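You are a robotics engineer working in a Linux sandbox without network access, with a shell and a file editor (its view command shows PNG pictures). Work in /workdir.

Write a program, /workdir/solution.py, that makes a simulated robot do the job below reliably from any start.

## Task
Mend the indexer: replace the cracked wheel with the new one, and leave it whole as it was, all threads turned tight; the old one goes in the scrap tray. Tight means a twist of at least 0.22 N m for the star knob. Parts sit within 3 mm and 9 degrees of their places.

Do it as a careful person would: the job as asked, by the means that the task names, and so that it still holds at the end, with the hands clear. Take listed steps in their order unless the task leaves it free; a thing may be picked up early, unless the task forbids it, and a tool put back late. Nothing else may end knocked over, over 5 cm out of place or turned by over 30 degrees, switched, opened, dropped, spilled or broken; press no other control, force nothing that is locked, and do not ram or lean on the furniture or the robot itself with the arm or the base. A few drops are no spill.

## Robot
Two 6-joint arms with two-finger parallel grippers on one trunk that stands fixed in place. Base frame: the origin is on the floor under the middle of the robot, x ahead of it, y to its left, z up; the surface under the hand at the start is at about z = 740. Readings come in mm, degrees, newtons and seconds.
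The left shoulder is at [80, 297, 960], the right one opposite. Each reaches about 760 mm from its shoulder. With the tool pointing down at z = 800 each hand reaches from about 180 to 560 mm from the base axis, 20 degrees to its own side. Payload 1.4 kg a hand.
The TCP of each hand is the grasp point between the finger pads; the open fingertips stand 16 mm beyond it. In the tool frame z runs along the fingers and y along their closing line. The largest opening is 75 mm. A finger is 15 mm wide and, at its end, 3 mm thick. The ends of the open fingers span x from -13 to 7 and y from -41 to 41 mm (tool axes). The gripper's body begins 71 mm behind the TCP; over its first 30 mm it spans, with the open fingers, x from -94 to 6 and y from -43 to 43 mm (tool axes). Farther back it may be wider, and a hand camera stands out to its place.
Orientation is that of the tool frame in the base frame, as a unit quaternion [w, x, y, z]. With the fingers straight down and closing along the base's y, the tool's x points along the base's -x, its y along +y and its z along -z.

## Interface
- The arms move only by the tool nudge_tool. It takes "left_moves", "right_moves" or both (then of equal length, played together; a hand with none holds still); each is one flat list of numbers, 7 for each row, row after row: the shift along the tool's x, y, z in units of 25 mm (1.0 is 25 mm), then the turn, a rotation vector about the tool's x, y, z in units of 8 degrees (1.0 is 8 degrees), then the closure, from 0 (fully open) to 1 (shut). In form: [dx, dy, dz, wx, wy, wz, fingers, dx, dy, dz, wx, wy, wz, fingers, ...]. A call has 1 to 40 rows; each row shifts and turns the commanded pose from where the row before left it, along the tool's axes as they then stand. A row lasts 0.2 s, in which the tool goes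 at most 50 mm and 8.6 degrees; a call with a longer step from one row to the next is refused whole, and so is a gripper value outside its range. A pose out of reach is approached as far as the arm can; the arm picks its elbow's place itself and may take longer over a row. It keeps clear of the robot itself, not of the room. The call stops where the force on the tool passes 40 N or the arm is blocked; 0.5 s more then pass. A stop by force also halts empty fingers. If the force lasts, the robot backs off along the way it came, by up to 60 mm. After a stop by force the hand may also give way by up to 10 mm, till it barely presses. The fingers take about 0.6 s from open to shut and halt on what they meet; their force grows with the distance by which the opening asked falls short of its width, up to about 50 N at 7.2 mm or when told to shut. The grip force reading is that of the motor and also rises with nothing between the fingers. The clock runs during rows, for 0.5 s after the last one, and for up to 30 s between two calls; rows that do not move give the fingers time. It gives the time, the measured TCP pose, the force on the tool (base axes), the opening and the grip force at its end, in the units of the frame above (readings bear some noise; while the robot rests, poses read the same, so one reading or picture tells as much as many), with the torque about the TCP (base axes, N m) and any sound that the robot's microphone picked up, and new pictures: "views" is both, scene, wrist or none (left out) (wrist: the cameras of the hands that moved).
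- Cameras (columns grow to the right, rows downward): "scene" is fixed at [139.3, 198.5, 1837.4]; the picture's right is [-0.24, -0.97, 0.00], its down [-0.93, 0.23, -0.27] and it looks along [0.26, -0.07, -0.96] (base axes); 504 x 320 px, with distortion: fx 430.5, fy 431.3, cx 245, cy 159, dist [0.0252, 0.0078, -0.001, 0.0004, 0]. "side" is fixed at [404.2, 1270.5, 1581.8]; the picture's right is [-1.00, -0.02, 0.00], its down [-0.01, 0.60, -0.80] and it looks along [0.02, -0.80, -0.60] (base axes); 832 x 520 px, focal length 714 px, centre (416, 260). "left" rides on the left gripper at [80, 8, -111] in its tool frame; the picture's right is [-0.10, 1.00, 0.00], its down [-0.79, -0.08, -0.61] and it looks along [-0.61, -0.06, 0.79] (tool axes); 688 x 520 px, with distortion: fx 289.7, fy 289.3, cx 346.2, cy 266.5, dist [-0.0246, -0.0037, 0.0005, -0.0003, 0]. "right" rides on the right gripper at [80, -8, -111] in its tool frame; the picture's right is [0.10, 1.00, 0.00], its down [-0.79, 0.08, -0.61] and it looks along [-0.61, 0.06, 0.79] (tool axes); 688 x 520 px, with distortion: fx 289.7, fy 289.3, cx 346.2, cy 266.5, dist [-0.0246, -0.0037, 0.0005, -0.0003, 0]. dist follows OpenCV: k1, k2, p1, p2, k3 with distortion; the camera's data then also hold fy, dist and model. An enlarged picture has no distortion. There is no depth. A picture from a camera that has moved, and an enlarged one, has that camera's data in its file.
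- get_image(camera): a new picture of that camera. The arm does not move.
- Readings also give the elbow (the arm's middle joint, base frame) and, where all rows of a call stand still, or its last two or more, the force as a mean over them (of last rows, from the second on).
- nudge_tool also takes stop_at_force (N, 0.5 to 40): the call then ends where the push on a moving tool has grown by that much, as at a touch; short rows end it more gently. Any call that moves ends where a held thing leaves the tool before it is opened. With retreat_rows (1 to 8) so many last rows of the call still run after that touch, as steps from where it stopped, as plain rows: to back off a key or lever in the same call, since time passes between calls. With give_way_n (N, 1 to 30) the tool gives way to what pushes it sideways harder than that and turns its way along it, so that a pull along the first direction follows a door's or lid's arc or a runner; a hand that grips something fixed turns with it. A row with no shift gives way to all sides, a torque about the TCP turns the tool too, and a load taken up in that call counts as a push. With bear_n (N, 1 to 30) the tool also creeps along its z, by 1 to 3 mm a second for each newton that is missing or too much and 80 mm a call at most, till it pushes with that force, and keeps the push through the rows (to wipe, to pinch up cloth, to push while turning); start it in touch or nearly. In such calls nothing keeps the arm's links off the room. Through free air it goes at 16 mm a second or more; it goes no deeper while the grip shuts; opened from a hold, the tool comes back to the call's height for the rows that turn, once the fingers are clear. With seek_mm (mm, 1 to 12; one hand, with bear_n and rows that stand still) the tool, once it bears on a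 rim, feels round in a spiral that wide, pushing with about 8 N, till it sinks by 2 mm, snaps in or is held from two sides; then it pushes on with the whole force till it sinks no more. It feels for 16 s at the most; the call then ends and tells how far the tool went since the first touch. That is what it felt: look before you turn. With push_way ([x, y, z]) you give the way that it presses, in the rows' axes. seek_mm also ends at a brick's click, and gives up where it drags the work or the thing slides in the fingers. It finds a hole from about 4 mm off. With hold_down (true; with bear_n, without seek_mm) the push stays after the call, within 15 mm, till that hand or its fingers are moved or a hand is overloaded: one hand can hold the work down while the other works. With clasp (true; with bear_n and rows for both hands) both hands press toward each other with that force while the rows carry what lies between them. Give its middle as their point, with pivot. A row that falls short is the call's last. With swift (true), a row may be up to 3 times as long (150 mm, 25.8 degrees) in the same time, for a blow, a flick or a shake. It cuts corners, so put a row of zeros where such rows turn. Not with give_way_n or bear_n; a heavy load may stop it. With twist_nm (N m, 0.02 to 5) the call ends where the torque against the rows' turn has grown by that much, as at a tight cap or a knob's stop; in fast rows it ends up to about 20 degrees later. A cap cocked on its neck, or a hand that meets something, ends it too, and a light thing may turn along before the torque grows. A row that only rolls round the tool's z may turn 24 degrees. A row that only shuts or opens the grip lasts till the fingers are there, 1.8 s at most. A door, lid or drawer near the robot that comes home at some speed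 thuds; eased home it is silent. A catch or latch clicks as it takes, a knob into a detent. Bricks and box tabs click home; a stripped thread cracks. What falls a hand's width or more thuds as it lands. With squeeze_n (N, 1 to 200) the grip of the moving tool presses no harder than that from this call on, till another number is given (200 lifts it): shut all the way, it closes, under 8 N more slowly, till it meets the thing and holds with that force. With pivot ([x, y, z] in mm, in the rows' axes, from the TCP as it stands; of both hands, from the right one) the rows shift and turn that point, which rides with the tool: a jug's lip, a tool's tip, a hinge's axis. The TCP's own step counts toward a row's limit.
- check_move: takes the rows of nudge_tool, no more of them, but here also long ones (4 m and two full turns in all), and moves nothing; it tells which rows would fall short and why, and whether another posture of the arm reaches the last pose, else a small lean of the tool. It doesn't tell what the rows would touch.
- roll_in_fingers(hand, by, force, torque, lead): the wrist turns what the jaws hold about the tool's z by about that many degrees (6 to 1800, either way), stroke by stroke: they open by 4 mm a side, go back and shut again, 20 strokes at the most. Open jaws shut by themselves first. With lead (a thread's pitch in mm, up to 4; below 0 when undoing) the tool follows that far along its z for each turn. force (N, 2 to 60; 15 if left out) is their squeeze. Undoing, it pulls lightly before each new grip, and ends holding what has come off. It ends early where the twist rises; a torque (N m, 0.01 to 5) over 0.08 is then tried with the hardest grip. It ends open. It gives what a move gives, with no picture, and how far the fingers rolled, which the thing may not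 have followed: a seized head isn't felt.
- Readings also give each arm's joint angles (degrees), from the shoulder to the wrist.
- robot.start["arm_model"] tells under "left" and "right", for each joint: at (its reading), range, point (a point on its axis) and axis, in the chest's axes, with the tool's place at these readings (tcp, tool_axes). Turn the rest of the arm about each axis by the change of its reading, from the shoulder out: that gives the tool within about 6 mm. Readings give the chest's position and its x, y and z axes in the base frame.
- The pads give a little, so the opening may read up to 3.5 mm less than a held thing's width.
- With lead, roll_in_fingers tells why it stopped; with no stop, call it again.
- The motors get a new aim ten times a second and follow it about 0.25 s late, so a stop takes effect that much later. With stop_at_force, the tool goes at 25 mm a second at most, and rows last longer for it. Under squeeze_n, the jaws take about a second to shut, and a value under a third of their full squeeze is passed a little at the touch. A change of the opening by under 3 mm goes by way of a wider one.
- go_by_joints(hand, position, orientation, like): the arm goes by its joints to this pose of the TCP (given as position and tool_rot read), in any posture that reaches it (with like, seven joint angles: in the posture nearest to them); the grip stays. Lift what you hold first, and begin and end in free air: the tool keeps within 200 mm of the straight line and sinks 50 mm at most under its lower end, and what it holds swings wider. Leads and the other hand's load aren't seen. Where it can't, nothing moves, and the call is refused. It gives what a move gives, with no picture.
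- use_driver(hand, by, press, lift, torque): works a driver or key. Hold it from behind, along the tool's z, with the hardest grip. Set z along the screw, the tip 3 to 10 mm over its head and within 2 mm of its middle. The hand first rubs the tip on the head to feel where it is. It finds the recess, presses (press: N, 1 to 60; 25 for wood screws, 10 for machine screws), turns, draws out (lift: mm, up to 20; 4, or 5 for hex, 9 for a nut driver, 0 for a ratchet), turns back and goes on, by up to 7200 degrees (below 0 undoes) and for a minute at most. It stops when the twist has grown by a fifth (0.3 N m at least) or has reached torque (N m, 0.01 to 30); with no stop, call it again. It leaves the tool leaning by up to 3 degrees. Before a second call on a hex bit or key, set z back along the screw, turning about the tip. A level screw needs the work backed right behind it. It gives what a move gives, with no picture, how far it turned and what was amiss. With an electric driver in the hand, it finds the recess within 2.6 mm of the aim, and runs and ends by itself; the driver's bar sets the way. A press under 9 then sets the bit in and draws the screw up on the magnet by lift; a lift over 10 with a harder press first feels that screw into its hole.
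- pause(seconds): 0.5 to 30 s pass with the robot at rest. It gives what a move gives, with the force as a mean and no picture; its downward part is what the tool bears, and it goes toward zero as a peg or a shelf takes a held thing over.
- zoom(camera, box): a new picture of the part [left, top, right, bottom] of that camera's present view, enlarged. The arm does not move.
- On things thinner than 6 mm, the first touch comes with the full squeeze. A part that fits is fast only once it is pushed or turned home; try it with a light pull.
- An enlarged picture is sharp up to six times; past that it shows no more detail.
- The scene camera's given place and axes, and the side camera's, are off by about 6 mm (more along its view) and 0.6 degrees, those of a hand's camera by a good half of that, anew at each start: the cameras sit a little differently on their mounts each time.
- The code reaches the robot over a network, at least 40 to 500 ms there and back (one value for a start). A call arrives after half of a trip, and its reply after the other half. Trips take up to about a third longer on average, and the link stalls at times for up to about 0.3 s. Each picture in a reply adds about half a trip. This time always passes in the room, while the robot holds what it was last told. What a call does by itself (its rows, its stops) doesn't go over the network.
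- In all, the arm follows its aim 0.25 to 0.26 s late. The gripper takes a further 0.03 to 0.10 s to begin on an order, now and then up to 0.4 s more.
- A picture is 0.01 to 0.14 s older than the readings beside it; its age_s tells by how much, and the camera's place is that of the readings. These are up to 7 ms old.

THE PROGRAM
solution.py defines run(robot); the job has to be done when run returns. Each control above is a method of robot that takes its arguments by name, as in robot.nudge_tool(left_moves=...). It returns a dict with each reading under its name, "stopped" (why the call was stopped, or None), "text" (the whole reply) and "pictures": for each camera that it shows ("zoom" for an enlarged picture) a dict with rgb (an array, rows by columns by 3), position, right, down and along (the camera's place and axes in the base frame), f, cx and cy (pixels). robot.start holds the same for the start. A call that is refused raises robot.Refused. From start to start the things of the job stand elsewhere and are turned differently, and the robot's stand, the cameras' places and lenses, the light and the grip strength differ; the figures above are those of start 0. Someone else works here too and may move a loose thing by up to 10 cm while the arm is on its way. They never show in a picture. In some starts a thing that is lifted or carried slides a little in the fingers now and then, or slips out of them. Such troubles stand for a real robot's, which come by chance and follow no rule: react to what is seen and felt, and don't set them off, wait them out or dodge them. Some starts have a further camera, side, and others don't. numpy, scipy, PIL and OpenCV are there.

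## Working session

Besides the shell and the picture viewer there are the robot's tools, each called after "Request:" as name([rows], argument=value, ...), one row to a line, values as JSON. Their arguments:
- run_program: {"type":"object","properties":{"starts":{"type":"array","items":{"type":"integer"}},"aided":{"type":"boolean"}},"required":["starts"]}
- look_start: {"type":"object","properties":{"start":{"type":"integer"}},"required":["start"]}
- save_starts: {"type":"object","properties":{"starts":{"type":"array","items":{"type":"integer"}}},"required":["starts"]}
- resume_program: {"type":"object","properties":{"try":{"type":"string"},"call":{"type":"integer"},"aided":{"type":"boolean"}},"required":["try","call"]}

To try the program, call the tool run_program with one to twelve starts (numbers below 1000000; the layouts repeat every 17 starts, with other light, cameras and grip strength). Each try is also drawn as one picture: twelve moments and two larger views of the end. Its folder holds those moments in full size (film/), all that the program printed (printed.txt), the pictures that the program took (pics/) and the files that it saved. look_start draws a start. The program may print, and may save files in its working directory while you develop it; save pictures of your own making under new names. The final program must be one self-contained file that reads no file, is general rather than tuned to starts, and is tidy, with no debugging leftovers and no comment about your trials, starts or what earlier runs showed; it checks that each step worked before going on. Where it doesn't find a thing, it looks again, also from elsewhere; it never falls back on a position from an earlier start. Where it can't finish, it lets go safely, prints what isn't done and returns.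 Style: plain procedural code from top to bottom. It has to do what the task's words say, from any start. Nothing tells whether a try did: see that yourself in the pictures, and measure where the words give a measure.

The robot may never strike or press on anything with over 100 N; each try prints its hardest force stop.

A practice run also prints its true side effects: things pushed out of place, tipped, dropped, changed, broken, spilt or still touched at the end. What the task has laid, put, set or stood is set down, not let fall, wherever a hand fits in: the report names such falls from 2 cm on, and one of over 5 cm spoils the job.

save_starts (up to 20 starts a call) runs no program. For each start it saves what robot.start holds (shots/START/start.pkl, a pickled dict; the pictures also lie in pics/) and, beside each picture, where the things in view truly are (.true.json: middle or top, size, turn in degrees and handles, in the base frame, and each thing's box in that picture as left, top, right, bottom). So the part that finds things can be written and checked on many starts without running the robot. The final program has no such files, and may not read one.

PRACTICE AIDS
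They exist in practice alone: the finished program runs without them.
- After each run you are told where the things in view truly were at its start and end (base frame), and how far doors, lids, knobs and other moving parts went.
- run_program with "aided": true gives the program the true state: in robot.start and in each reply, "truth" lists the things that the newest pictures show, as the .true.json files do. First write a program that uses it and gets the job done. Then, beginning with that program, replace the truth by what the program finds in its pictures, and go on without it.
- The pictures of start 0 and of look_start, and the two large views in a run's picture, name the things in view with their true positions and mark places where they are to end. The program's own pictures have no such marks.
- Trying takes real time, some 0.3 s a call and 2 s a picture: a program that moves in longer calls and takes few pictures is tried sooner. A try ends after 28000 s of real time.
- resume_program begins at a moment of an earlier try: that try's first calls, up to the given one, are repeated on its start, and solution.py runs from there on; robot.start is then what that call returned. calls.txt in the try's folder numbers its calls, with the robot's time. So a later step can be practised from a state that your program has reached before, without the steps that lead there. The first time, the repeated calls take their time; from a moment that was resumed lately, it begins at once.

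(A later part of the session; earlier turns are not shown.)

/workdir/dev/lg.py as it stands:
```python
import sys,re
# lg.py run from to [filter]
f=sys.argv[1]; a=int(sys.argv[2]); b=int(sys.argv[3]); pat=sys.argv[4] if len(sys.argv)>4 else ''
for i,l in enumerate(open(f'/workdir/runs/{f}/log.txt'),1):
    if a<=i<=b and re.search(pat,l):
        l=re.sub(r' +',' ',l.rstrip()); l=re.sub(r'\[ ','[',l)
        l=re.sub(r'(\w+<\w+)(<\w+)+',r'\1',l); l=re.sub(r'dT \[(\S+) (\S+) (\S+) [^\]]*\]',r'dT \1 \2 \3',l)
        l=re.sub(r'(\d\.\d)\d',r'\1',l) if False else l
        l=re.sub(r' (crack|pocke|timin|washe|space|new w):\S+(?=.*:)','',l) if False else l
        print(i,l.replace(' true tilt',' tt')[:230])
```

View /workdir/runs/016_start0/film.png

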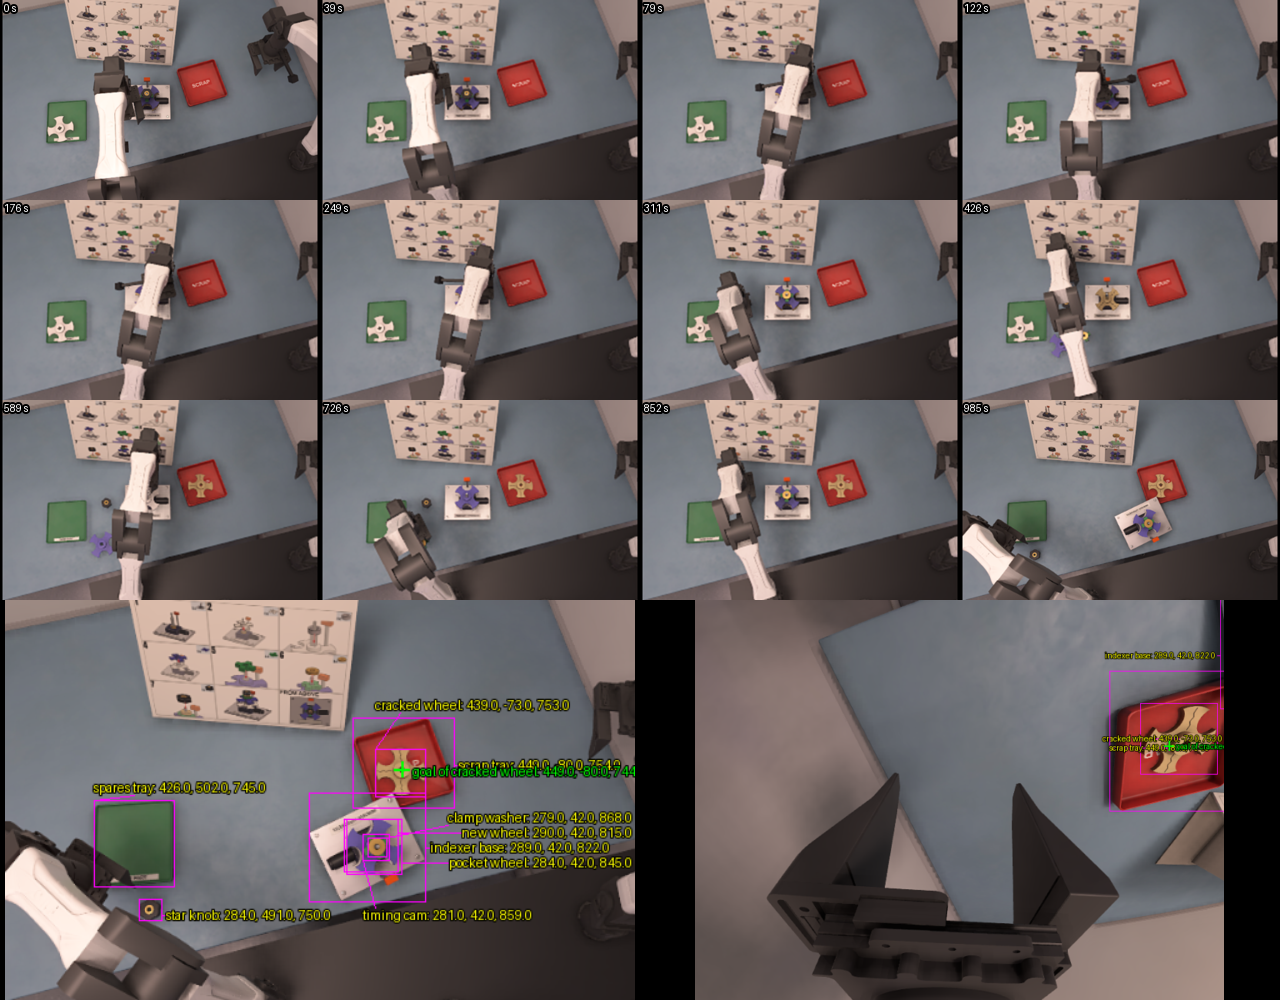

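```bash
cd /workdir && python3 dev/lg.py 016_start0 160 176 | cut -c1-200; echo; python3 dev/lg.py 016_start0 252 331 | cut -c1-220
```

```text
160 c465 t=702.9 l move<pick [304.9 284.8 773.2] yaw 15 lean 0.1 F [0.0, -0.1, 2.3] Tz -0.04 gap 65.6
161 c466 t=704.5 l move<pick [306.1 283.6 757.9] yaw 15 lean 0.1 F [-1.2, -0.4, 1.9] Tz -0.01 gap 65.6
162  fit99 look<pick dT -0.1 0.94 -0.05 timin:0.64/129 [305.39 282.98 739.04 -75.4 0.3 ] ERR [-4. -1.6 -1. ] -1.0 tt 0
163  fit100 look<pick dT -0.01 0.11 -0.03 timin:0.63/128 [305.38 283.08 739. -75.39 0.29] ERR [-4.1 -1.5 -1. ] -1.0 tt 0
164 c469 t=707.0 l move<settle [304.9 282.9 754.8] yaw 14 lean 0.1 F [-0.3, 1.4, 1.5] Tz -0.06 gap 65.6
165 c470 t=708.7 l set_gap<grasp [304.1 283.4 754.7] yaw 14 lean 0.1 F [-0.4, 1.6, 3.9] Tz 0.01 gap 47.6
166 c471 t=713.7 l move<rise [306.2 283.3 913.9] yaw 14 lean 0.4 F [-0.2, 0.5, -3.2] Tz -0.02 gap 47.4
167  fit101 look<check_load dT 0. 0. -0.01 timin:0.57/99 [307.98 283.72 897.97 -75.44 0.42] in [-1.69 -0.08 15.97] ERR [-0.5 -0.9 -2. ] -1.1 tt 0
168  fit102 look<check_load dT -0. 0. -0. timin:0.43/75 [309.16 283.94 898.03 -75.38 25.19] in [-2.88 -0.17 15.92] ERR [-1.3 -1.1 -2.4] -1.0 tt 0
169 c474 t=717.5 l travel<go_over [421.9 162.5 914.2] yaw -14 lean 0.2 F [-6.4, 3.2, -2.5] Tz 0.06 gap 47.4
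170  fit103 look<check_load dT 0.01 1.44 1.21 timin:0.54/95 index:0.83/157 new w:0.64/72 pocke:0.89/245 [423.5 163.5 899.47 -103.07 0.12] in [-1.7 -0.03 15.94] ERR [0.7 -0.3 -0.5] -0.7 tt 0
171  fit104 look<check_load dT 0.01 0.02 0.06 timin:0.53/94 index:0.81/158 new w:0.64/72 pocke:0.90/241 [424.77 163.06 897.6 -102.95 1.09] in [-3.03 -0.18 17.87] ERR [1.9 -0.8 -2.4] -0.6 tt 0
172 TROUBLE the timing cam is not seen well in the hand
173 c477 t=722.8 l travel<go_over [293.8 377.6 916.5] yaw 15 lean 0.1 F [4.6, 0.9, 0.2] Tz 0.06 gap 47.4
174 c479 t=726.4 l move<set_down [294.4 372.7 772. ] yaw 15 lean 0.8 F [0.5, 0.3, 1.5] Tz -0.01 gap 47.4
175  fit105 look<set_down dT -0. -0. -0. timin:0.61/106 [295.83 372.89 756.02 -74.84 0.79] in [-1.65 -0.05 15.98] ERR [-2.6 -1.5 0. ] -0.5 tt 1
176  fit106 look<set_down dT -0. -0. -0. timin:0.61/107 [295.83 372.88 756.03 -74.84 0.8 ] in [-1.64 -0.05 15.98] ERR [-2.6 -1.5 0. ] -0.5 tt 1

252  sightings washer 753.0 0.43@[497. 83.] 0.38@[478. 71.] 0.19@[481. 91.]
253  sightings washer 850.0 1.11@[422. 165.] 0.28@[387. 102.] 0.20@[437. 173.]
254  fit135 look<sight dT -1.29 1.75 1.67 washe:0.95/127 index:0.88/126 new w:0.81/70 pocke:0.95/213 timin:0.92/129 [424.86 161.22 850.16 -0. 0.01] ERR [0.1 -0.6 0.2] 0.0 tt 0
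255 c551 t=826.9 l travel<go_over [424.3 159.9 916.6] yaw 15 lean 0.1 F [-7.2, 2.9, -1.0] Tz -0.03 gap 50.7
256 c552 t=827.9 l set_gap<pick [424.3 159.9 916.7] yaw 15 lean 0.1 F [-5.7, 2.3, -1.7] Tz -0.05 gap 50.7
257 c553 t=829.0 l move<pick [426.3 161.1 907.3] yaw 15 lean 0.3 F [-0.1, -0.2, 2.7] Tz -0.02 gap 50.7
258  fit136 look<pick dT -1.02 -0.38 -0.26 washe:0.96/130 index:0.87/137 new w:0.74/68 pocke:0.88/224 timin:0.90/123 [424.73 161.23 850.4 0. 0.02] ERR [-0. -0.6 0.4] 0.0 tt 0
259 c556 t=832.4 l move<pick [424.2 161. 885.3] yaw 15 lean 0.3 F [-0.6, -0.1, 1.0] Tz 0.03 gap 50.7
260 c557 t=834.0 l move<pick [425.6 160.8 871. ] yaw 15 lean 0.4 F [-0.4, -0.4, 1.9] Tz 0.0 gap 50.7
261  fit137 look<pick dT -0.31 0.08 0.12 washe:0.90/123 index:0.87/118 new w:0.76/66 pocke:0.89/194 timin:0.96/125 [424.64 161.26 850.21 -0. 0.06] ERR [-0.1 -0.6 0.2] 0.0 tt 0
262 c560 t=837.1 l move<settle [423. 161.8 863. ] yaw 15 lean 0.6 F [-1.7, 0.4, 1.0] Tz 0.04 gap 50.7
263 c561 t=838.3 l move<settle [425. 161.2 864.9] yaw 15 lean 0.1 F [4.5, -0.9, -0.1] Tz 0.01 gap 50.7
264 c562 t=839.7 l set_gap<grasp [427.2 164.8 865. ] yaw 15 lean 1.1 F [3.7, -1.3, 0.2] Tz 0.04 gap 38.2
265 c563 t=840.9 l set_gap<grasp [427.2 164.4 865.1] yaw 15 lean 0.9 F [4.7, -0.8, 0.4] Tz 0.03 gap 50.0
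266 TROUBLE the fingers missed the washer
267 c564 t=842.4 l move<rise [428.5 165. 914.2] yaw 15 lean 1.1 F [-1.4, -0.1, -2.4] Tz 0.04 gap 50.0
268 STATE 12 call 564
269 ===== putting on the star knob cpu 69
270 c565 t=844.9 l travel<go_over [458.5 334.7 914.6] yaw 0 lean 0.1 F [-8.6, -0.8, -2.0] Tz 0.04 gap 50.0
271 c566 t=846.0 l set_gap<pick [459. 334.6 914.9] yaw 0 lean 0.2 F [-7.8, -0.9, -1.9] Tz 0.08 gap 56.1
272 c567 t=848.4 l move<pick [461.4 333.4 799.7] yaw -0 lean 0.2 F [0.7, 0.4, 1.7] Tz 0.03 gap 56.1
273  fit138 look<pick dT 0.03 0.19 -0.02 star :0.26/57 [461.95 330.09 740.25 -178.18 0.02] ERR [2. 0.9 -0.3] 4.2 tt 0
274  fit139 look<pick dT 0.01 -0.05 -0.12 star :0.96/211 [460.32 326.57 740.43 176.97 0.02] ERR [0.3 -2.7 -0.1] -0.7 tt 0
275 c570 t=851.4 l move<pick [459.4 328.2 779.9] yaw -3 lean 0.1 F [0.5, 0.8, 2.0] Tz 0.06 gap 56.1
276 c571 t=853.0 l move<pick [461.6 326.4 764.6] yaw -3 lean 0.1 F [-0.3, -0.4, 2.2] Tz -0.04 gap 56.1
277  fit140 look<pick dT 0.04 0.09 0.08 star :0.91/198 [460.35 326.55 740.37 177.02 0.35] ERR [0.4 -2.7 -0.1] -0.6 tt 0
278 c574 t=855.1 l move<settle [460.9 326.8 759.9] yaw -3 lean 0.1 F [-0.3, 0.1, 1.4] Tz -0.01 gap 56.1
279 c575 t=857.2 l set_gap<grasp [460.5 326.5 757.5] yaw -3 lean 0.1 F [0.4, 0.2, 2.2] Tz -0.03 gap 39.9
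280 c576 t=861.9 l move<rise [460.6 325.7 909.8] yaw -3 lean 0.6 F [0.5, -0.4, -3.8] Tz -0.02 gap 39.9
281  fit141 look<check_load dT 0. -0. 0. star :0.89/161 [460.75 325.57 893.04 176.99 0.44] in [-0.37 -0.18 16.8 ] ERR [0.8 -2.6 0.5] -0.6 tt 1
282 c579 t=865.2 l travel<go_over [424.1 159.2 913.7] yaw -15 lean 0.4 F [7.2, -3.3, 1.4] Tz -0.07 gap 39.9
283  fit142 look<check_load dT 1.11 -0.56 -1.37 star :0.87/157 index:0.87/132 new w:0.73/77 pocke:0.84/166 timin:0.51/53 washe:0.89/93 [424.32 160.41 895.5 164.89 0.22] in [-0.37 -0.19 16.8 ] ERR [0.5 -1.4 -0. ] -0.7 tt 
284 c582 t=869.0 l move<settle [424. 162.1 894.6] yaw -15 lean 0.6 F [0.7, -1.3, 1.7] Tz 0.01 gap 39.9
285 c583 t=870.2 l move<settle [425.3 161.5 896. ] yaw -15 lean 0.7 F [-4.9, 1.3, -1.9] Tz 0.02 gap 39.9
286 c584 t=871.4 l move<settle [424.7 162. 897. ] yaw -15 lean 0.5 F [-7.3, 2.1, -1.9] Tz 0.02 gap 39.9
287  fit143 look<check_load dT -0.3 0.22 0.42 star :0.85/153 index:0.78/125 new w:0.72/76 pocke:0.87/173 timin:0.64/70 washe:0.93/80 [425.75 160.27 880.58 164.81 0.08] in [-0.31 -0.25 16.82] ERR [1. -0.5 -0.9] 0.2 tt 0
288 c587 t=874.9 l move<settle [424.3 162.4 892.6] yaw -15 lean 0.8 F [6.7, -3.3, 0.4] Tz 0.01 gap 39.9
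289 c588 t=876.0 l move<settle [423.8 162.1 894.9] yaw -15 lean 0.8 F [-0.4, 0.6, -3.8] Tz -0.07 gap 39.9
290 c589 t=877.2 l move<settle [423.9 161.6 894.4] yaw -15 lean 0.6 F [-1.7, -0.3, -0.7] Tz -0.02 gap 39.9
291  fit144 look<check_load dT -0.33 0.36 -0.27 star :0.85/153 index:0.82/138 new w:0.68/73 pocke:0.85/167 timin:0.61/66 washe:0.97/68 [423.78 161.78 877.35 164.84 0.2 ] in [-0.29 -0.29 16.82] ERR [1. -1. -0.2] 0.2 tt 0
292 c592 t=880.3 l move<settle [425.3 161.9 895.4] yaw -15 lean 0.7 F [-3.5, 1.4, -0.9] Tz -0.03 gap 39.9
293 c593 t=881.5 l move<settle [424. 162.4 893.8] yaw -15 lean 0.7 F [3.1, -1.3, 0.7] Tz -0.04 gap 39.9
294 c594 t=882.7 l move<settle [423.7 161.8 894. ] yaw -15 lean 0.9 F [-2.0, 0.2, -1.5] Tz -0.05 gap 39.9
295  fit145 look<check_load dT -0.14 -0.05 0.12 star :0.87/156 index:0.84/142 new w:0.66/71 pocke:0.84/164 timin:0.56/61 washe:0.96/67 [423.77 161.61 877.3 164.65 0.25] in [-0.28 -0.29 16.81] ERR [1. -1.2 -0.2] -1.0 tt 0
296 c597 t=885.8 l move<settle [424. 162.2 894.2] yaw -15 lean 0.6 F [0.2, 0.0, -0.2] Tz -0.07 gap 39.9
297 c598 t=886.9 l move<settle [423.8 162.2 894.4] yaw -15 lean 0.8 F [-2.0, 1.8, -1.5] Tz -0.01 gap 39.9
298 c599 t=888.1 l move<settle [424.3 162.2 894.4] yaw -15 lean 0.6 F [0.7, -0.4, 0.0] Tz -0.04 gap 39.9
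299  fit146 look<check_load dT -0.26 -0.16 -0.06 star :0.86/155 index:0.90/149 new w:0.64/68 pocke:0.87/171 timin:0.61/67 washe:1.00/72 [424.34 161.84 877.56 164.78 0.05] in [-0.3 -0.28 16.82] ERR [0.6 -1. -0.9] -0.8 tt 
300 c602 t=892.6 l move<slide_down [425.1 160.6 882.3] yaw -15 lean 0.6 F [-0.3, 0.4, 2.3] Tz -0.03 gap 39.9
301  fit147 look<check_load dT 0.27 0.44 0.53 star :0.86/154 index:0.83/139 new w:0.71/76 pocke:0.88/172 timin:0.62/63 washe:0.82/56 [425.55 160.98 866.23 165. 0.16] in [-0.17 -0.2 16.59] ERR [0.8 -0.9 -0.3] -0.6 tt 0
302 TROUBLE the star knob slipped out of the left hand
303 c605 t=898.5 l move<swing [422.4 184.5 881.7] yaw 92 lean 5.8 F [5.1, 3.3, 0.2] Tz -0.05 gap 6.7
304 c606 t=899.8 l set_gap<recover [426.4 166.1 884.2] yaw 92 lean 1.9 F [3.2, -1.3, -0.7] Tz -0.01 gap 50.1
305 c607 t=901.2 l move<rise [430.7 165.6 919.6] yaw 92 lean 2.4 F [-0.5, -0.8, -1.9] Tz 0.01 gap 50.1
306  sightings star knob 742.0 0.57@[410. 95.] 0.45@[437. 205.] 0.40@[662. 225.]
307  sightings star knob 848.0 0.73@[426. 170.] 0.30@[539. 77.] 0.25@[425. 92.]
308  sightings star knob 784.0 0.51@[414. 123.] 0.39@[408. 97.] 0.38@[437. 177.]
309  sightings star knob 753.0 0.53@[411. 95.] 0.43@[437. 200.] 0.38@[412. 131.]
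310  sightings star knob 858.0 0.92@[426. 165.] 0.29@[542. 74.] 0.26@[414. 100.]
311  fit148 look<sight dT -0.24 0.25 1.36 star :0.87/196 index:0.87/160 new w:0.81/88 pocke:0.80/195 timin:0.51/52 washe:0.76/38 [424.72 161.96 864.52 16.1 0.02] ERR [-0.1 0.1 -1. ] 0.5 tt 0
312 c611 t=910.6 l travel<go_over [422.9 162.6 911.8] yaw 76 lean 0.5 F [-6.3, 1.1, -2.1] Tz 0.05 gap 50.1
313 c612 t=911.8 l set_gap<pick [422.3 162.4 912.2] yaw 76 lean 0.6 F [-5.5, 0.9, -1.1] Tz -0.01 gap 56.1
314 c613 t=912.9 l move<pick [423.3 162.1 913. ] yaw 76 lean 0.4 F [-2.5, 0.1, -2.5] Tz 0.0 gap 56.1
315  fit149 look<pick dT 0.16 -0.68 -0.46 star :0.91/199 index:0.87/163 new w:0.77/98 pocke:0.82/212 timin:0.75/80 washe:0.79/41 [424.93 161.95 864.67 15.97 0.05] ERR [0.1 0.1 -0.8] 0.3 tt 0
316 c616 t=916.3 l move<pick [425.4 162.2 903.6] yaw 76 lean 0.2 F [-0.4, -0.9, 1.9] Tz 0.0 gap 56.1
317 c617 t=917.9 l move<pick [425. 162.4 887.3] yaw 76 lean 0.2 F [0.1, -0.1, 2.2] Tz 0.01 gap 56.1
318  fit150 look<pick dT 0.59 -0.43 0.46 star :0.88/192 index:0.93/154 new w:0.82/98 pocke:0.86/197 timin:0.67/72 washe:0.90/52 [424.83 161.9 864.63 15.99 0.09] ERR [0.1 0.1 -0.9] 0.4 tt 0
319 c620 t=921.1 l move<settle [424.1 162.2 884. ] yaw 76 lean 0.2 F [0.7, 0.1, 1.8] Tz -0.02 gap 56.1
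320 c621 t=923.0 l set_gap<grasp [424.9 161.9 883.8] yaw 76 lean 0.2 F [-0.6, 0.1, 3.1] Tz 0.06 gap 40.0
321 c622 t=924.8 l move<rise [420.4 168. 888.2] yaw 76 lean 2.3 F [-7.2, 0.2, -21.2] Tz -0.01 gap 40.0
322 c623 t=926.4 l move<rise [415.8 176.9 894.2] yaw 76 lean 5.9 F [-7.8, 2.1, -23.0] Tz 0.01 gap 40.0
323 c624 t=927.9 l move<rise [417.2 182.9 904.8] yaw 76 lean 7.9 F [-7.7, 1.3, -24.0] Tz 0.02 gap 40.0
324  fit151 look<check_load dT 0.14 -0.01 -0.07 star :0.85/155 index:0.14/24 new w:0.07/6 pocke:0.22/44 timin:0.31/35 washe:0.23/30 [408.78 192.62 885.01 16.43 5.5 ] in [0.75 -0.18 19.83] ERR [-18.6 35.5 9.5] -1.2 tt 5
325 TROUBLE the indexer is not seen where it should be
326 STATE end call 626
327 c627 t=931.5 l move<rise [411.2 194.2 911.4] yaw 76 lean 9.0 F [-8.1, 2.0, -23.3] Tz 0.01 gap 40.0
328 c628 t=935.8 l travel<go_over [318.4 319.4 907.9] yaw -0 lean 2.9 F [8.7, -1.5, -19.8] Tz 0.05 gap 40.0
329 c630 t=940.0 l travel<go_over [507.1 294.3 894.6] yaw 29 lean 2.7 F [-14.5, 0.8, -20.5] Tz -0.08 gap 40.0
330 c632 t=942.6 l move<rise [512. 295.4 895.8] yaw 29 lean 2.9 F [-15.0, 0.6, -21.8] Tz 0.0 gap 40.0
331 TROUBLE the left hand falls short of [505. 290. 919.]
```

```bash
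cd /workdir && ls && wc -l src/* dev/* && cat src/a_head.py src/b_shapes.py src/c_arm.py
```

```text
__pycache__
dev
pics
runs
shots
solution.py
src
start0
    86 src/a_head.py
    91 src/b_shapes.py
   220 src/c_arm.py
   238 src/d_fit.py
    92 src/e_find.py
   249 src/f_bench.py
   262 src/g_handle.py
   234 src/h_job.py
    31 dev/ba1.py
    23 dev/ba2.py
    18 dev/common.py
    33 dev/dims.py
    12 dev/e1.py
    30 dev/e2.py
    16 dev/e3.py
    29 dev/e4.py
    31 dev/e5.py
    25 dev/e6.py
    51 dev/e7.py
    14 dev/e8.py
    22 dev/e9.py
     8 dev/ed.py
    61 dev/edge0.py
    33 dev/fing1.py
     1 dev/full.py
    93 dev/hooks.py
    10 dev/lg.py
    60 dev/lib0.py
     2 dev/mk.sh
     7 dev/mont.py
    26 dev/off.py
    10 dev/plot.py
     5 dev/resume.sh
    32 dev/vis0.py
  2155 total
"""Mend the indexer: take the stack off the shaft, scrap the cracked wheel, build it up again.

Lengths are in mm and angles in degrees. A pose is a 4 x 4 matrix. A part's origin is the
middle of its underside. The arms read some degrees wrong, so every look through a hand's
camera fits edge models of the things in view and corrects that arm's calibration too.
"""
from functools import cache, partial
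from types import SimpleNamespace as Record

import cv2
import numpy as np
from numpy.linalg import inv, norm
from scipy.spatial.transform import Rotation

TABLE = 740.0


class Trouble(Exception):
    """A step did not work."""


# ---------------------------------------------------------------- poses

def frame(place=(0, 0, 0), turn=(0, 0, 0)):
    pose = np.eye(4)
    pose[:3, :3] = cv2.Rodrigues(np.radians(np.array(turn, float)))[0]
    pose[:3, 3] = place
    return pose


def upright(x, y, z, yaw=0.0):
    return frame((x, y, z), (0, 0, yaw))


def raised(pose, height):
    return frame((0, 0, height)) @ pose


def turn_of(matrix):
    return Rotation.from_matrix(matrix[:3, :3]).as_rotvec(degrees=True)


def yaw_of(pose):
    return np.degrees(np.arctan2(pose[1, 0], pose[0, 0]))


def tilt_of(pose):
    return np.degrees(np.arccos(np.clip(pose[2, 2], -1, 1)))


def heading(yaw):
    return np.array([np.cos(np.radians(yaw)), np.sin(np.radians(yaw))])


def wrap(angle, period=360.0):
    return (angle + period / 2) % period - period / 2


def carry(pose, points):
    return np.asarray(points, float) @ pose[:3, :3].T + pose[:3, 3]


def difference(goal, pose):
    """Shift and turn from pose to goal, in base axes."""
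    return np.r_[goal[:3, 3] - pose[:3, 3], turn_of(goal[:3, :3] @ pose[:3, :3].T)]


def displaced(pose, change):
    moved = frame(turn=change[3:]) @ pose
    moved[:3, 3] = pose[:3, 3] + change[:3]
    return moved


def pointing_down(place, yaw, lean=0.0):
    """Tool pose whose camera looks toward yaw, the fingers leaning that way by lean."""
    return frame(place, (0, 0, yaw)) @ frame(turn=(0, 180 - lean, 0))


def facing(tool):
    return np.degrees(np.arctan2(-tool[1, 0], -tool[0, 0]))


def levelled(pose):
    return upright(*pose[:3, 3], yaw_of(pose))


# ---------------------------------------------------------------- shapes

def arc(radius, start=0.0, end=360.0, count=36, centre=(0, 0)):
    angle = np.radians(np.linspace(start, end, count, endpoint=False))
    return radius * np.c_[np.cos(angle), np.sin(angle)] + centre


def polyline(corners, spacing):
    corners = np.array(corners, float)
    return np.vstack([np.linspace(a, b, max(2, round(norm(b - a) / spacing)), endpoint=False)
                      for a, b in zip(corners, corners[1:])])


def rectangle(width, depth, centre=(0, 0), spacing=8.0):
    corners = np.array([[1, -1], [1, 1], [-1, 1], [-1, -1], [1, -1]]) * [width / 2, depth / 2]
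    return polyline(corners + centre, spacing)


def fourfold(quarter):
    return np.vstack([quarter @ upright(0, 0, 0, 90 * k)[:2, :2].T for k in range(4)])


def edges_of(outline, *heights):
    """Edge samples [x, y, z, direction] along a closed outline at each height."""
    ahead = np.roll(outline, -1, 0)
    along = (ahead - outline) / norm(ahead - outline, axis=1, keepdims=True)
    ones = np.ones(len(outline))
    return np.vstack([np.c_[(outline + ahead) / 2, z * ones, along, 0 * ones] for z in heights])


def edge_between(a, b, count):
    a, b = np.array(a, float), np.array(b, float)
    share = (np.arange(count)[:, None] + 0.5) / count
    return np.c_[a + (b - a) * share, np.tile((b - a) / norm(b - a), (count, 1))]


def prism(outline, bottom, top, hole=None):
    """An upright solid with its plan, to tell what it hides, and a map of distances from it; 4 cells a mm."""
    corner = outline.min(0) - 25
    plan = np.zeros(((outline.max(0) + 25 - corner) * 4).astype(int)[::-1], np.uint8)
    cv2.fillPoly(plan, [np.round((outline - corner) * 4).astype(np.int32)], 1)
    beside = cv2.distanceTransform(1 - plan, cv2.DIST_L2, 3) / 4
    if hole is not None:
        cv2.fillPoly(plan, [np.round((hole - corner) * 4).astype(np.int32)], 0)
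    return Record(plan=cv2.erode(plan, np.ones((4, 4), np.uint8)), beside=beside, corner=corner,
                  bottom=bottom, top=top, outline=outline)


def shape_of(layers, hole, height, period, marks=()):
    """A part of layers (outline, bottom, top), maybe with a hole; it looks the same every period degrees."""
    edges = [edges_of(*layer) for layer in layers] + list(marks) + ([] if hole is None else [edges_of(hole, height)])
    return Record(edges=np.vstack(edges), solids=[prism(*layer, hole) for layer in layers], height=height,
                  period=period, radius=max(norm(layer[0], axis=1).max() for layer in layers))


def base_shape():
    plate, sensor, shaft = rectangle(189, 149), rectangle(23.8, 13.6, (0, 66), 4), rectangle(12, 12, spacing=3)
    corners = [(x, y) for x in (-1, 1) for y in (-1, 1)]
    edges = [edges_of(plate, 13), edges_of(sensor, 110), edges_of(shaft, 50, 106), edges_of(arc(3, count=12), 133)]
    edges += [edges_of(arc(4.4, count=10, centre=(83.1 * x, 63.7 * y)), 16) for x, y in corners]
    edges += [edge_between((6 * x, 6 * y, 52), (6 * x, 6 * y, 106), 12) for x, y in corners]
    solids = [prism(plate, 0, 13), prism(rectangle(66, 66), 13, 44), prism(rectangle(56, 30, (58, 0)), 14, 44),
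              prism(sensor, 98, 110), prism(arc(4, centre=(0, 66)), 13, 98),
              prism(shaft, 46, 106), prism(arc(4), 106, 132)]
    return Record(edges=np.vstack(edges), solids=solids, height=133.0, period=360.0, radius=121.0)


def finger_shape(gap):
    edges = []
    for side in (1, -1):
        for a, b, count in (((6.5, 2.6, 10.6), (6.5, 6.6, -11.4), 12), ((6.5, 8.2, -16.4), (6.5, 16.7, -36.4), 8),
                            ((6.5, 0.4, 12.9), (6.5, 1.4, 12.9), 4), ((-10.6, 0, 9.6), (-28.6, 0, -16.4), 12)):
            ends = (np.array([a, b]) + [0, gap / 2, 0]) * [1, side, 1]
            edges.append(edge_between(*ends, count))
    return Record(edges=np.vstack(edges), solids=[])


WHEEL_OUTLINE = fourfold(np.vstack([arc(19.5, 279.8, 80.2, 14, (45, 0)), arc(52, 21.7, 68.3, 10)]))
CAM_OUTLINE = fourfold(np.vstack([polyline([(13.2, -7), (24.1, -6.4), (24.1, 6.4), (13.2, 7)], 3),
                                  arc(14.95, 28, 62, 3)]))
KNOB_OUTLINE = arc(1, count=48) * (19.85 + 1.2 * np.cos(np.radians(np.arange(48) * 45)))[:, None]

BASE = base_shape()
WHEEL = shape_of([(WHEEL_OUTLINE, 0, 7.3), (arc(16.9), 7.3, 18.3)], rectangle(12.7, 12.7, spacing=3), 19, 90)
SPACER = shape_of([(arc(14.5), 0.2, 11.4)], arc(9.9, count=24), 12, 0)
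CAM = shape_of([(CAM_OUTLINE, 0, 9.6)], rectangle(13.1, 13.1, spacing=3), 10, 90)
WASHER = shape_of([(arc(16), 0.2, 7.3)], arc(5.5, count=18), 8, 0)
KNOB = shape_of([(KNOB_OUTLINE, 4.6, 17.6)], arc(4.9, count=18), 19, 60, [edges_of(arc(8.6, count=24), 19)])
TRAY = shape_of([(rectangle(170, 170), 0, 28)], None, 28, 90)


# ---------------------------------------------------------------- arms

REAL_JOINTS = [0, 1, 3, 4, 5, 6]
JOINT_FRICTION = np.array([0.3, 1.15, 0.7, 0.45, 0.55, 0.6])
JOINT_RESOLUTION = np.array([0.08, 0.15, 0.12, 0.12, 0.12, 0.25])
CAMERA_MOUNTS = {"left": frame((80.3, 8.1, -111), (-28.45, -31.39, 91.75)),
                 "right": frame((80.3, -8.0, -111.2), (-30.55, -27.74, 81.09))}
# A calibration is: six joint offsets, a shift of the stand, shift and turn of the camera's mount.
CALIBRATION_SPREAD = np.array([5, 1, 1, 3, 3, 3, 30, 30, 3, 3, 3, 4, 0.4, 0.4, 0.4])
FULL_GAP = 75.0


def make_hand(robot, name):
    model, chest = robot.start["arm_model"][name], np.array(robot.start["chest position"])
    hand = Record(robot=robot, name=name, closure=0.0, load=None, hue=None, calibrated=False, refused=[],
                  friction=JOINT_FRICTION,
                  zero=np.array(model["at"])[REAL_JOINTS], limits=np.array(model["range"])[REAL_JOINTS],
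                  points=np.array(model["point"])[REAL_JOINTS] + chest, axes=np.array(model["axis"])[REAL_JOINTS],
                  home=frame(model["tcp"] + chest, turn_of(np.array(model["tool_axes"]).T)),
                  calibration=np.zeros(15), doubt=np.diag(CALIBRATION_SPREAD ** 2))
    hand.joints = hand.zero
    take_reading(hand, robot.start)
    hand.aim = hand.joints
    return hand


def forward(hand, joints):
    """Tool pose of the arm model, and how it changes with each joint."""
    pose, axes, points = np.eye(4), [], []
    for axis, point, angle in zip(hand.axes, hand.points, joints - hand.zero):
        axes.append(pose[:3, :3] @ axis)
        points.append(carry(pose, point))
        swing = frame(turn=axis * angle)
        swing[:3, 3] = point - swing[:3, :3] @ point
        pose = pose @ swing
    pose = pose @ hand.home
    return pose, np.c_[np.radians(np.cross(axes, pose[:3, 3] - points)), axes].T


def inverse(hand, goal, joints):
    """Joints of the arm model for a tool pose, and whether they reach it."""
    for _ in range(16):
        pose, jacobian = forward(hand, joints)
        miss = difference(goal, pose)
        if norm(miss) < 0.005:
            return joints, True
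        step = np.linalg.solve(jacobian.T @ jacobian + 1e-4 * np.eye(6), jacobian.T @ miss)
        joints = joints + step * min(1, 20 / abs(step).max())
    return joints, False


def tool_pose(hand, calibration=None):
    """Where the tool truly is."""
    calibration = hand.calibration if calibration is None else calibration
    return frame(calibration[6:9]) @ forward(hand, hand.joints + calibration[:6])[0]


def mount_pose(hand, calibration=None):
    calibration = hand.calibration if calibration is None else calibration
    return displaced(CAMERA_MOUNTS[hand.name], calibration[9:])


def camera_pose(hand):
    return tool_pose(hand) @ mount_pose(hand)


def bearing_of(hand, place):
    return np.degrees(np.arctan2(place[1] - hand.points[0, 1], place[0] - hand.points[0, 0]))


def joints_for(hand, goal, near=None):
    """Joint readings that put the tool truly at goal, or None if it is out of reach."""
    if near is None:
        bearing = bearing_of(hand, goal[:2, 3])
        roll = wrap(facing(goal) - bearing)
        near = np.array([bearing * hand.axes[0, 2], 30, 90, 55, 90, roll * hand.axes[5, 2]])
    offsets = hand.calibration[:6]
    joints, reached = inverse(hand, frame(-hand.calibration[6:9]) @ goal, near + offsets)
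    joints = joints - offsets
    return joints if reached and joint_room(hand, joints) > 0 else None


def joint_room(hand, joints):
    """Degrees left to the nearest joint limit; a stretched elbow counts as a limit."""
    return min((joints - hand.limits[:, 0] - 1).min(), (hand.limits[:, 1] - 1 - joints).min(), (joints[2] - 14) / 3)


def room_at(hand, goal):
    """The joints' room at goal; below zero if it is out of reach or near a pose that the robot has refused."""
    near = [difference(goal, pose) for pose in hand.refused]
    if norm(goal[:2, 3] - hand.points[0, :2]) > 640 or any(norm(d[:3]) < 30 and norm(d[3:]) < 22 for d in near):
        return -1.0
    joints = joints_for(hand, goal)
    return -1.0 if joints is None else joint_room(hand, joints)


def within_reach(hand, goal):
    """The goal, drawn toward the arm's stand as far as is needed to reach it."""
    inward = hand.points[0, :2] - goal[:2, 3]
    for back in range(0, 300, 10):
        pose = frame((*inward * back / norm(inward), 0)) @ goal
        if room_at(hand, pose) > 1:
            return pose
    raise Trouble(f"the {hand.name} hand cannot get near {goal[:3, 3].round()}")


def take_reading(hand, reply):
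    w, x, y, z = reply[hand.name + "_tool_rot"]
    pose = frame(reply[hand.name + "_position"], Rotation.from_quat([x, y, z, w]).as_rotvec(degrees=True))
    joints = inverse(hand, pose, np.array(reply[hand.name + "_joint angles"])[REAL_JOINTS])[0]
    swing = min(abs(joints - hand.joints).max(), 40)
    drift = np.r_[np.full(6, 0.03 + 0.005 * swing), np.full(3, 0.15 + 0.02 * swing), np.zeros(6)]
    hand.doubt = hand.doubt + np.diag(drift ** 2)
    hand.joints, hand.gap, hand.reply = joints, reply[hand.name + "_finger_gap"], reply
    return reply


def send(hand, aims, **options):
    """Command a list of joint aims, one row each, and return the last reply."""
    rows, pose, scale = [], forward(hand, hand.aim)[0], 3 if options.get("swift") else 1
    for aim in aims:
        start, change = pose, difference(forward(hand, aim)[0], pose)
        count = int(max(norm(change[:3]) / 48, norm(change[3:]) / 8.3) / scale) + 1
        for k in range(1, count + 1):
            ahead = displaced(start, change * k / count)
            step = inv(pose) @ ahead
            rows.append(np.round([*step[:3, 3] / 25, *turn_of(step) / 8, hand.closure], 5))
            pose = ahead
    for first in range(0, len(rows), 40):
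        moves = {hand.name + "_moves": np.ravel(rows[first:first + 40]).tolist()}
        reply = take_reading(hand, hand.robot.nudge_tool(**moves, **options))
        refused = "out of reach" in reply["text"]
        hand.aim = hand.joints if reply["stopped"] or refused else aims[-1]
        if reply["stopped"] or refused:
            break
    if hand.load and hand.gap < hand.load.width - 8:
        hand.load.lost = True
        raise Trouble(f"the {disown(hand).name} slipped out of the {hand.name} hand")
    if refused and norm(difference(pose, forward(hand, hand.joints)[0])) > 15:
        hand.refused.append(tool_pose(hand) @ inv(forward(hand, hand.joints)[0]) @ pose)
        raise Trouble(f"the {hand.name} hand falls short of {pose[:3, 3].round()}")
    return reply


def disown(hand):
    """Note that the hand's load is no longer in it."""
    part, hand.load = hand.load, None
    part.pose, part.held = tool_pose(hand) @ part.pose, False
    return part


def follow(hand, path, free=True, **options):
    """Run along joint readings, leading each joint by its friction; in free air, learn from the miss."""
    aims, way, anchor, before = [], np.zeros(6), hand.joints, hand.joints
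    for joints in [*path, path[-1]]:
        moving = abs(joints - anchor) > JOINT_RESOLUTION
        way, anchor = np.where(moving, np.sign(joints - anchor), way), np.where(moving, joints, anchor)
        aims.append(joints + way * hand.friction)
    reply = send(hand, aims, **options)
    if free and not reply["stopped"]:
        short = np.clip(path[-1] - hand.joints, -2, 2) * abs(way)
        hand.aim = hand.aim - np.where(abs(path[-1] - before) > 3, 0.7, 0.45) * short
        hand.friction = np.clip(hand.friction + 0.15 * way * short, 0.6 * JOINT_FRICTION, 1.6 * JOINT_FRICTION)
    return reply


def eased(rows):
    """Shares of the way for about so many rows, with a soft start and end."""
    count = int(rows * 1.15) + 1
    shares = np.arange(1, count + 1) / count
    return np.minimum(shares - np.sin(2 * np.pi * shares) * min(0.1, 0.4 / count), 1)


def path_through(hand, goals, step=30.0, turn=7.0):
    """Joint readings along straight lines through tool poses."""
    poses = [tool_pose(hand), *goals]
    changes = [difference(b, a) for a, b in zip(poses, goals)]
    marks = np.cumsum([0] + [max(norm(c[:3]) / step, norm(c[3:]) / turn, 1e-6) for c in changes])
    path = [hand.joints]
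    for at in marks[-1] * eased(marks[-1]):
        leg = min(np.searchsorted(marks, at), len(goals)) - 1
        pose = displaced(poses[leg], changes[leg] * (at - marks[leg]) / (marks[leg + 1] - marks[leg]))
        joints = joints_for(hand, pose, path[-1])
        if joints is None:
            raise Trouble(f"the {hand.name} hand cannot reach {pose[:3, 3].round()}")
        path.append(joints)
    return path[1:]


def move(hand, *goals, step=30.0, turn=7.0, free=True, **options):
    if turn > 8:
        options["swift"] = True
    return follow(hand, path_through(hand, goals, step, turn), free, **options)


def travel(hand, goal):
    """Swing to goal by the joints, which arches the path; both ends must be above the things on the table."""
    end = joints_for(hand, goal)
    if end is None:
        raise Trouble(f"the {hand.name} hand cannot reach {goal[:3, 3].round()}")
    swing = end - hand.joints
    rows = max(norm(goal[:3, 3] - tool_pose(hand)[:3, 3]) / 30, abs(swing[5] - swing[0]) / 6.5, abs(swing).max() / 7)
    return follow(hand, [hand.joints + share * swing for share in eased(rows)])


def settle(hand, goal, across=1.0, upright_by=1.5, tries=6):
    """Correct the tool's pose in free air until it is close to goal."""
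    for attempt in range(tries + 1):
        miss = difference(goal, tool_pose(hand))
        close = norm(miss[:2]) < across and abs(miss[2]) < upright_by and norm(miss[3:]) < 0.8
        if close or attempt == tries:
            return close
        move(hand, goal, step=8)


def set_gap(hand, gap, **options):
    hand.closure = float(np.clip(1 - gap / FULL_GAP, 0, 1))
    return send(hand, [hand.aim], **options)
```

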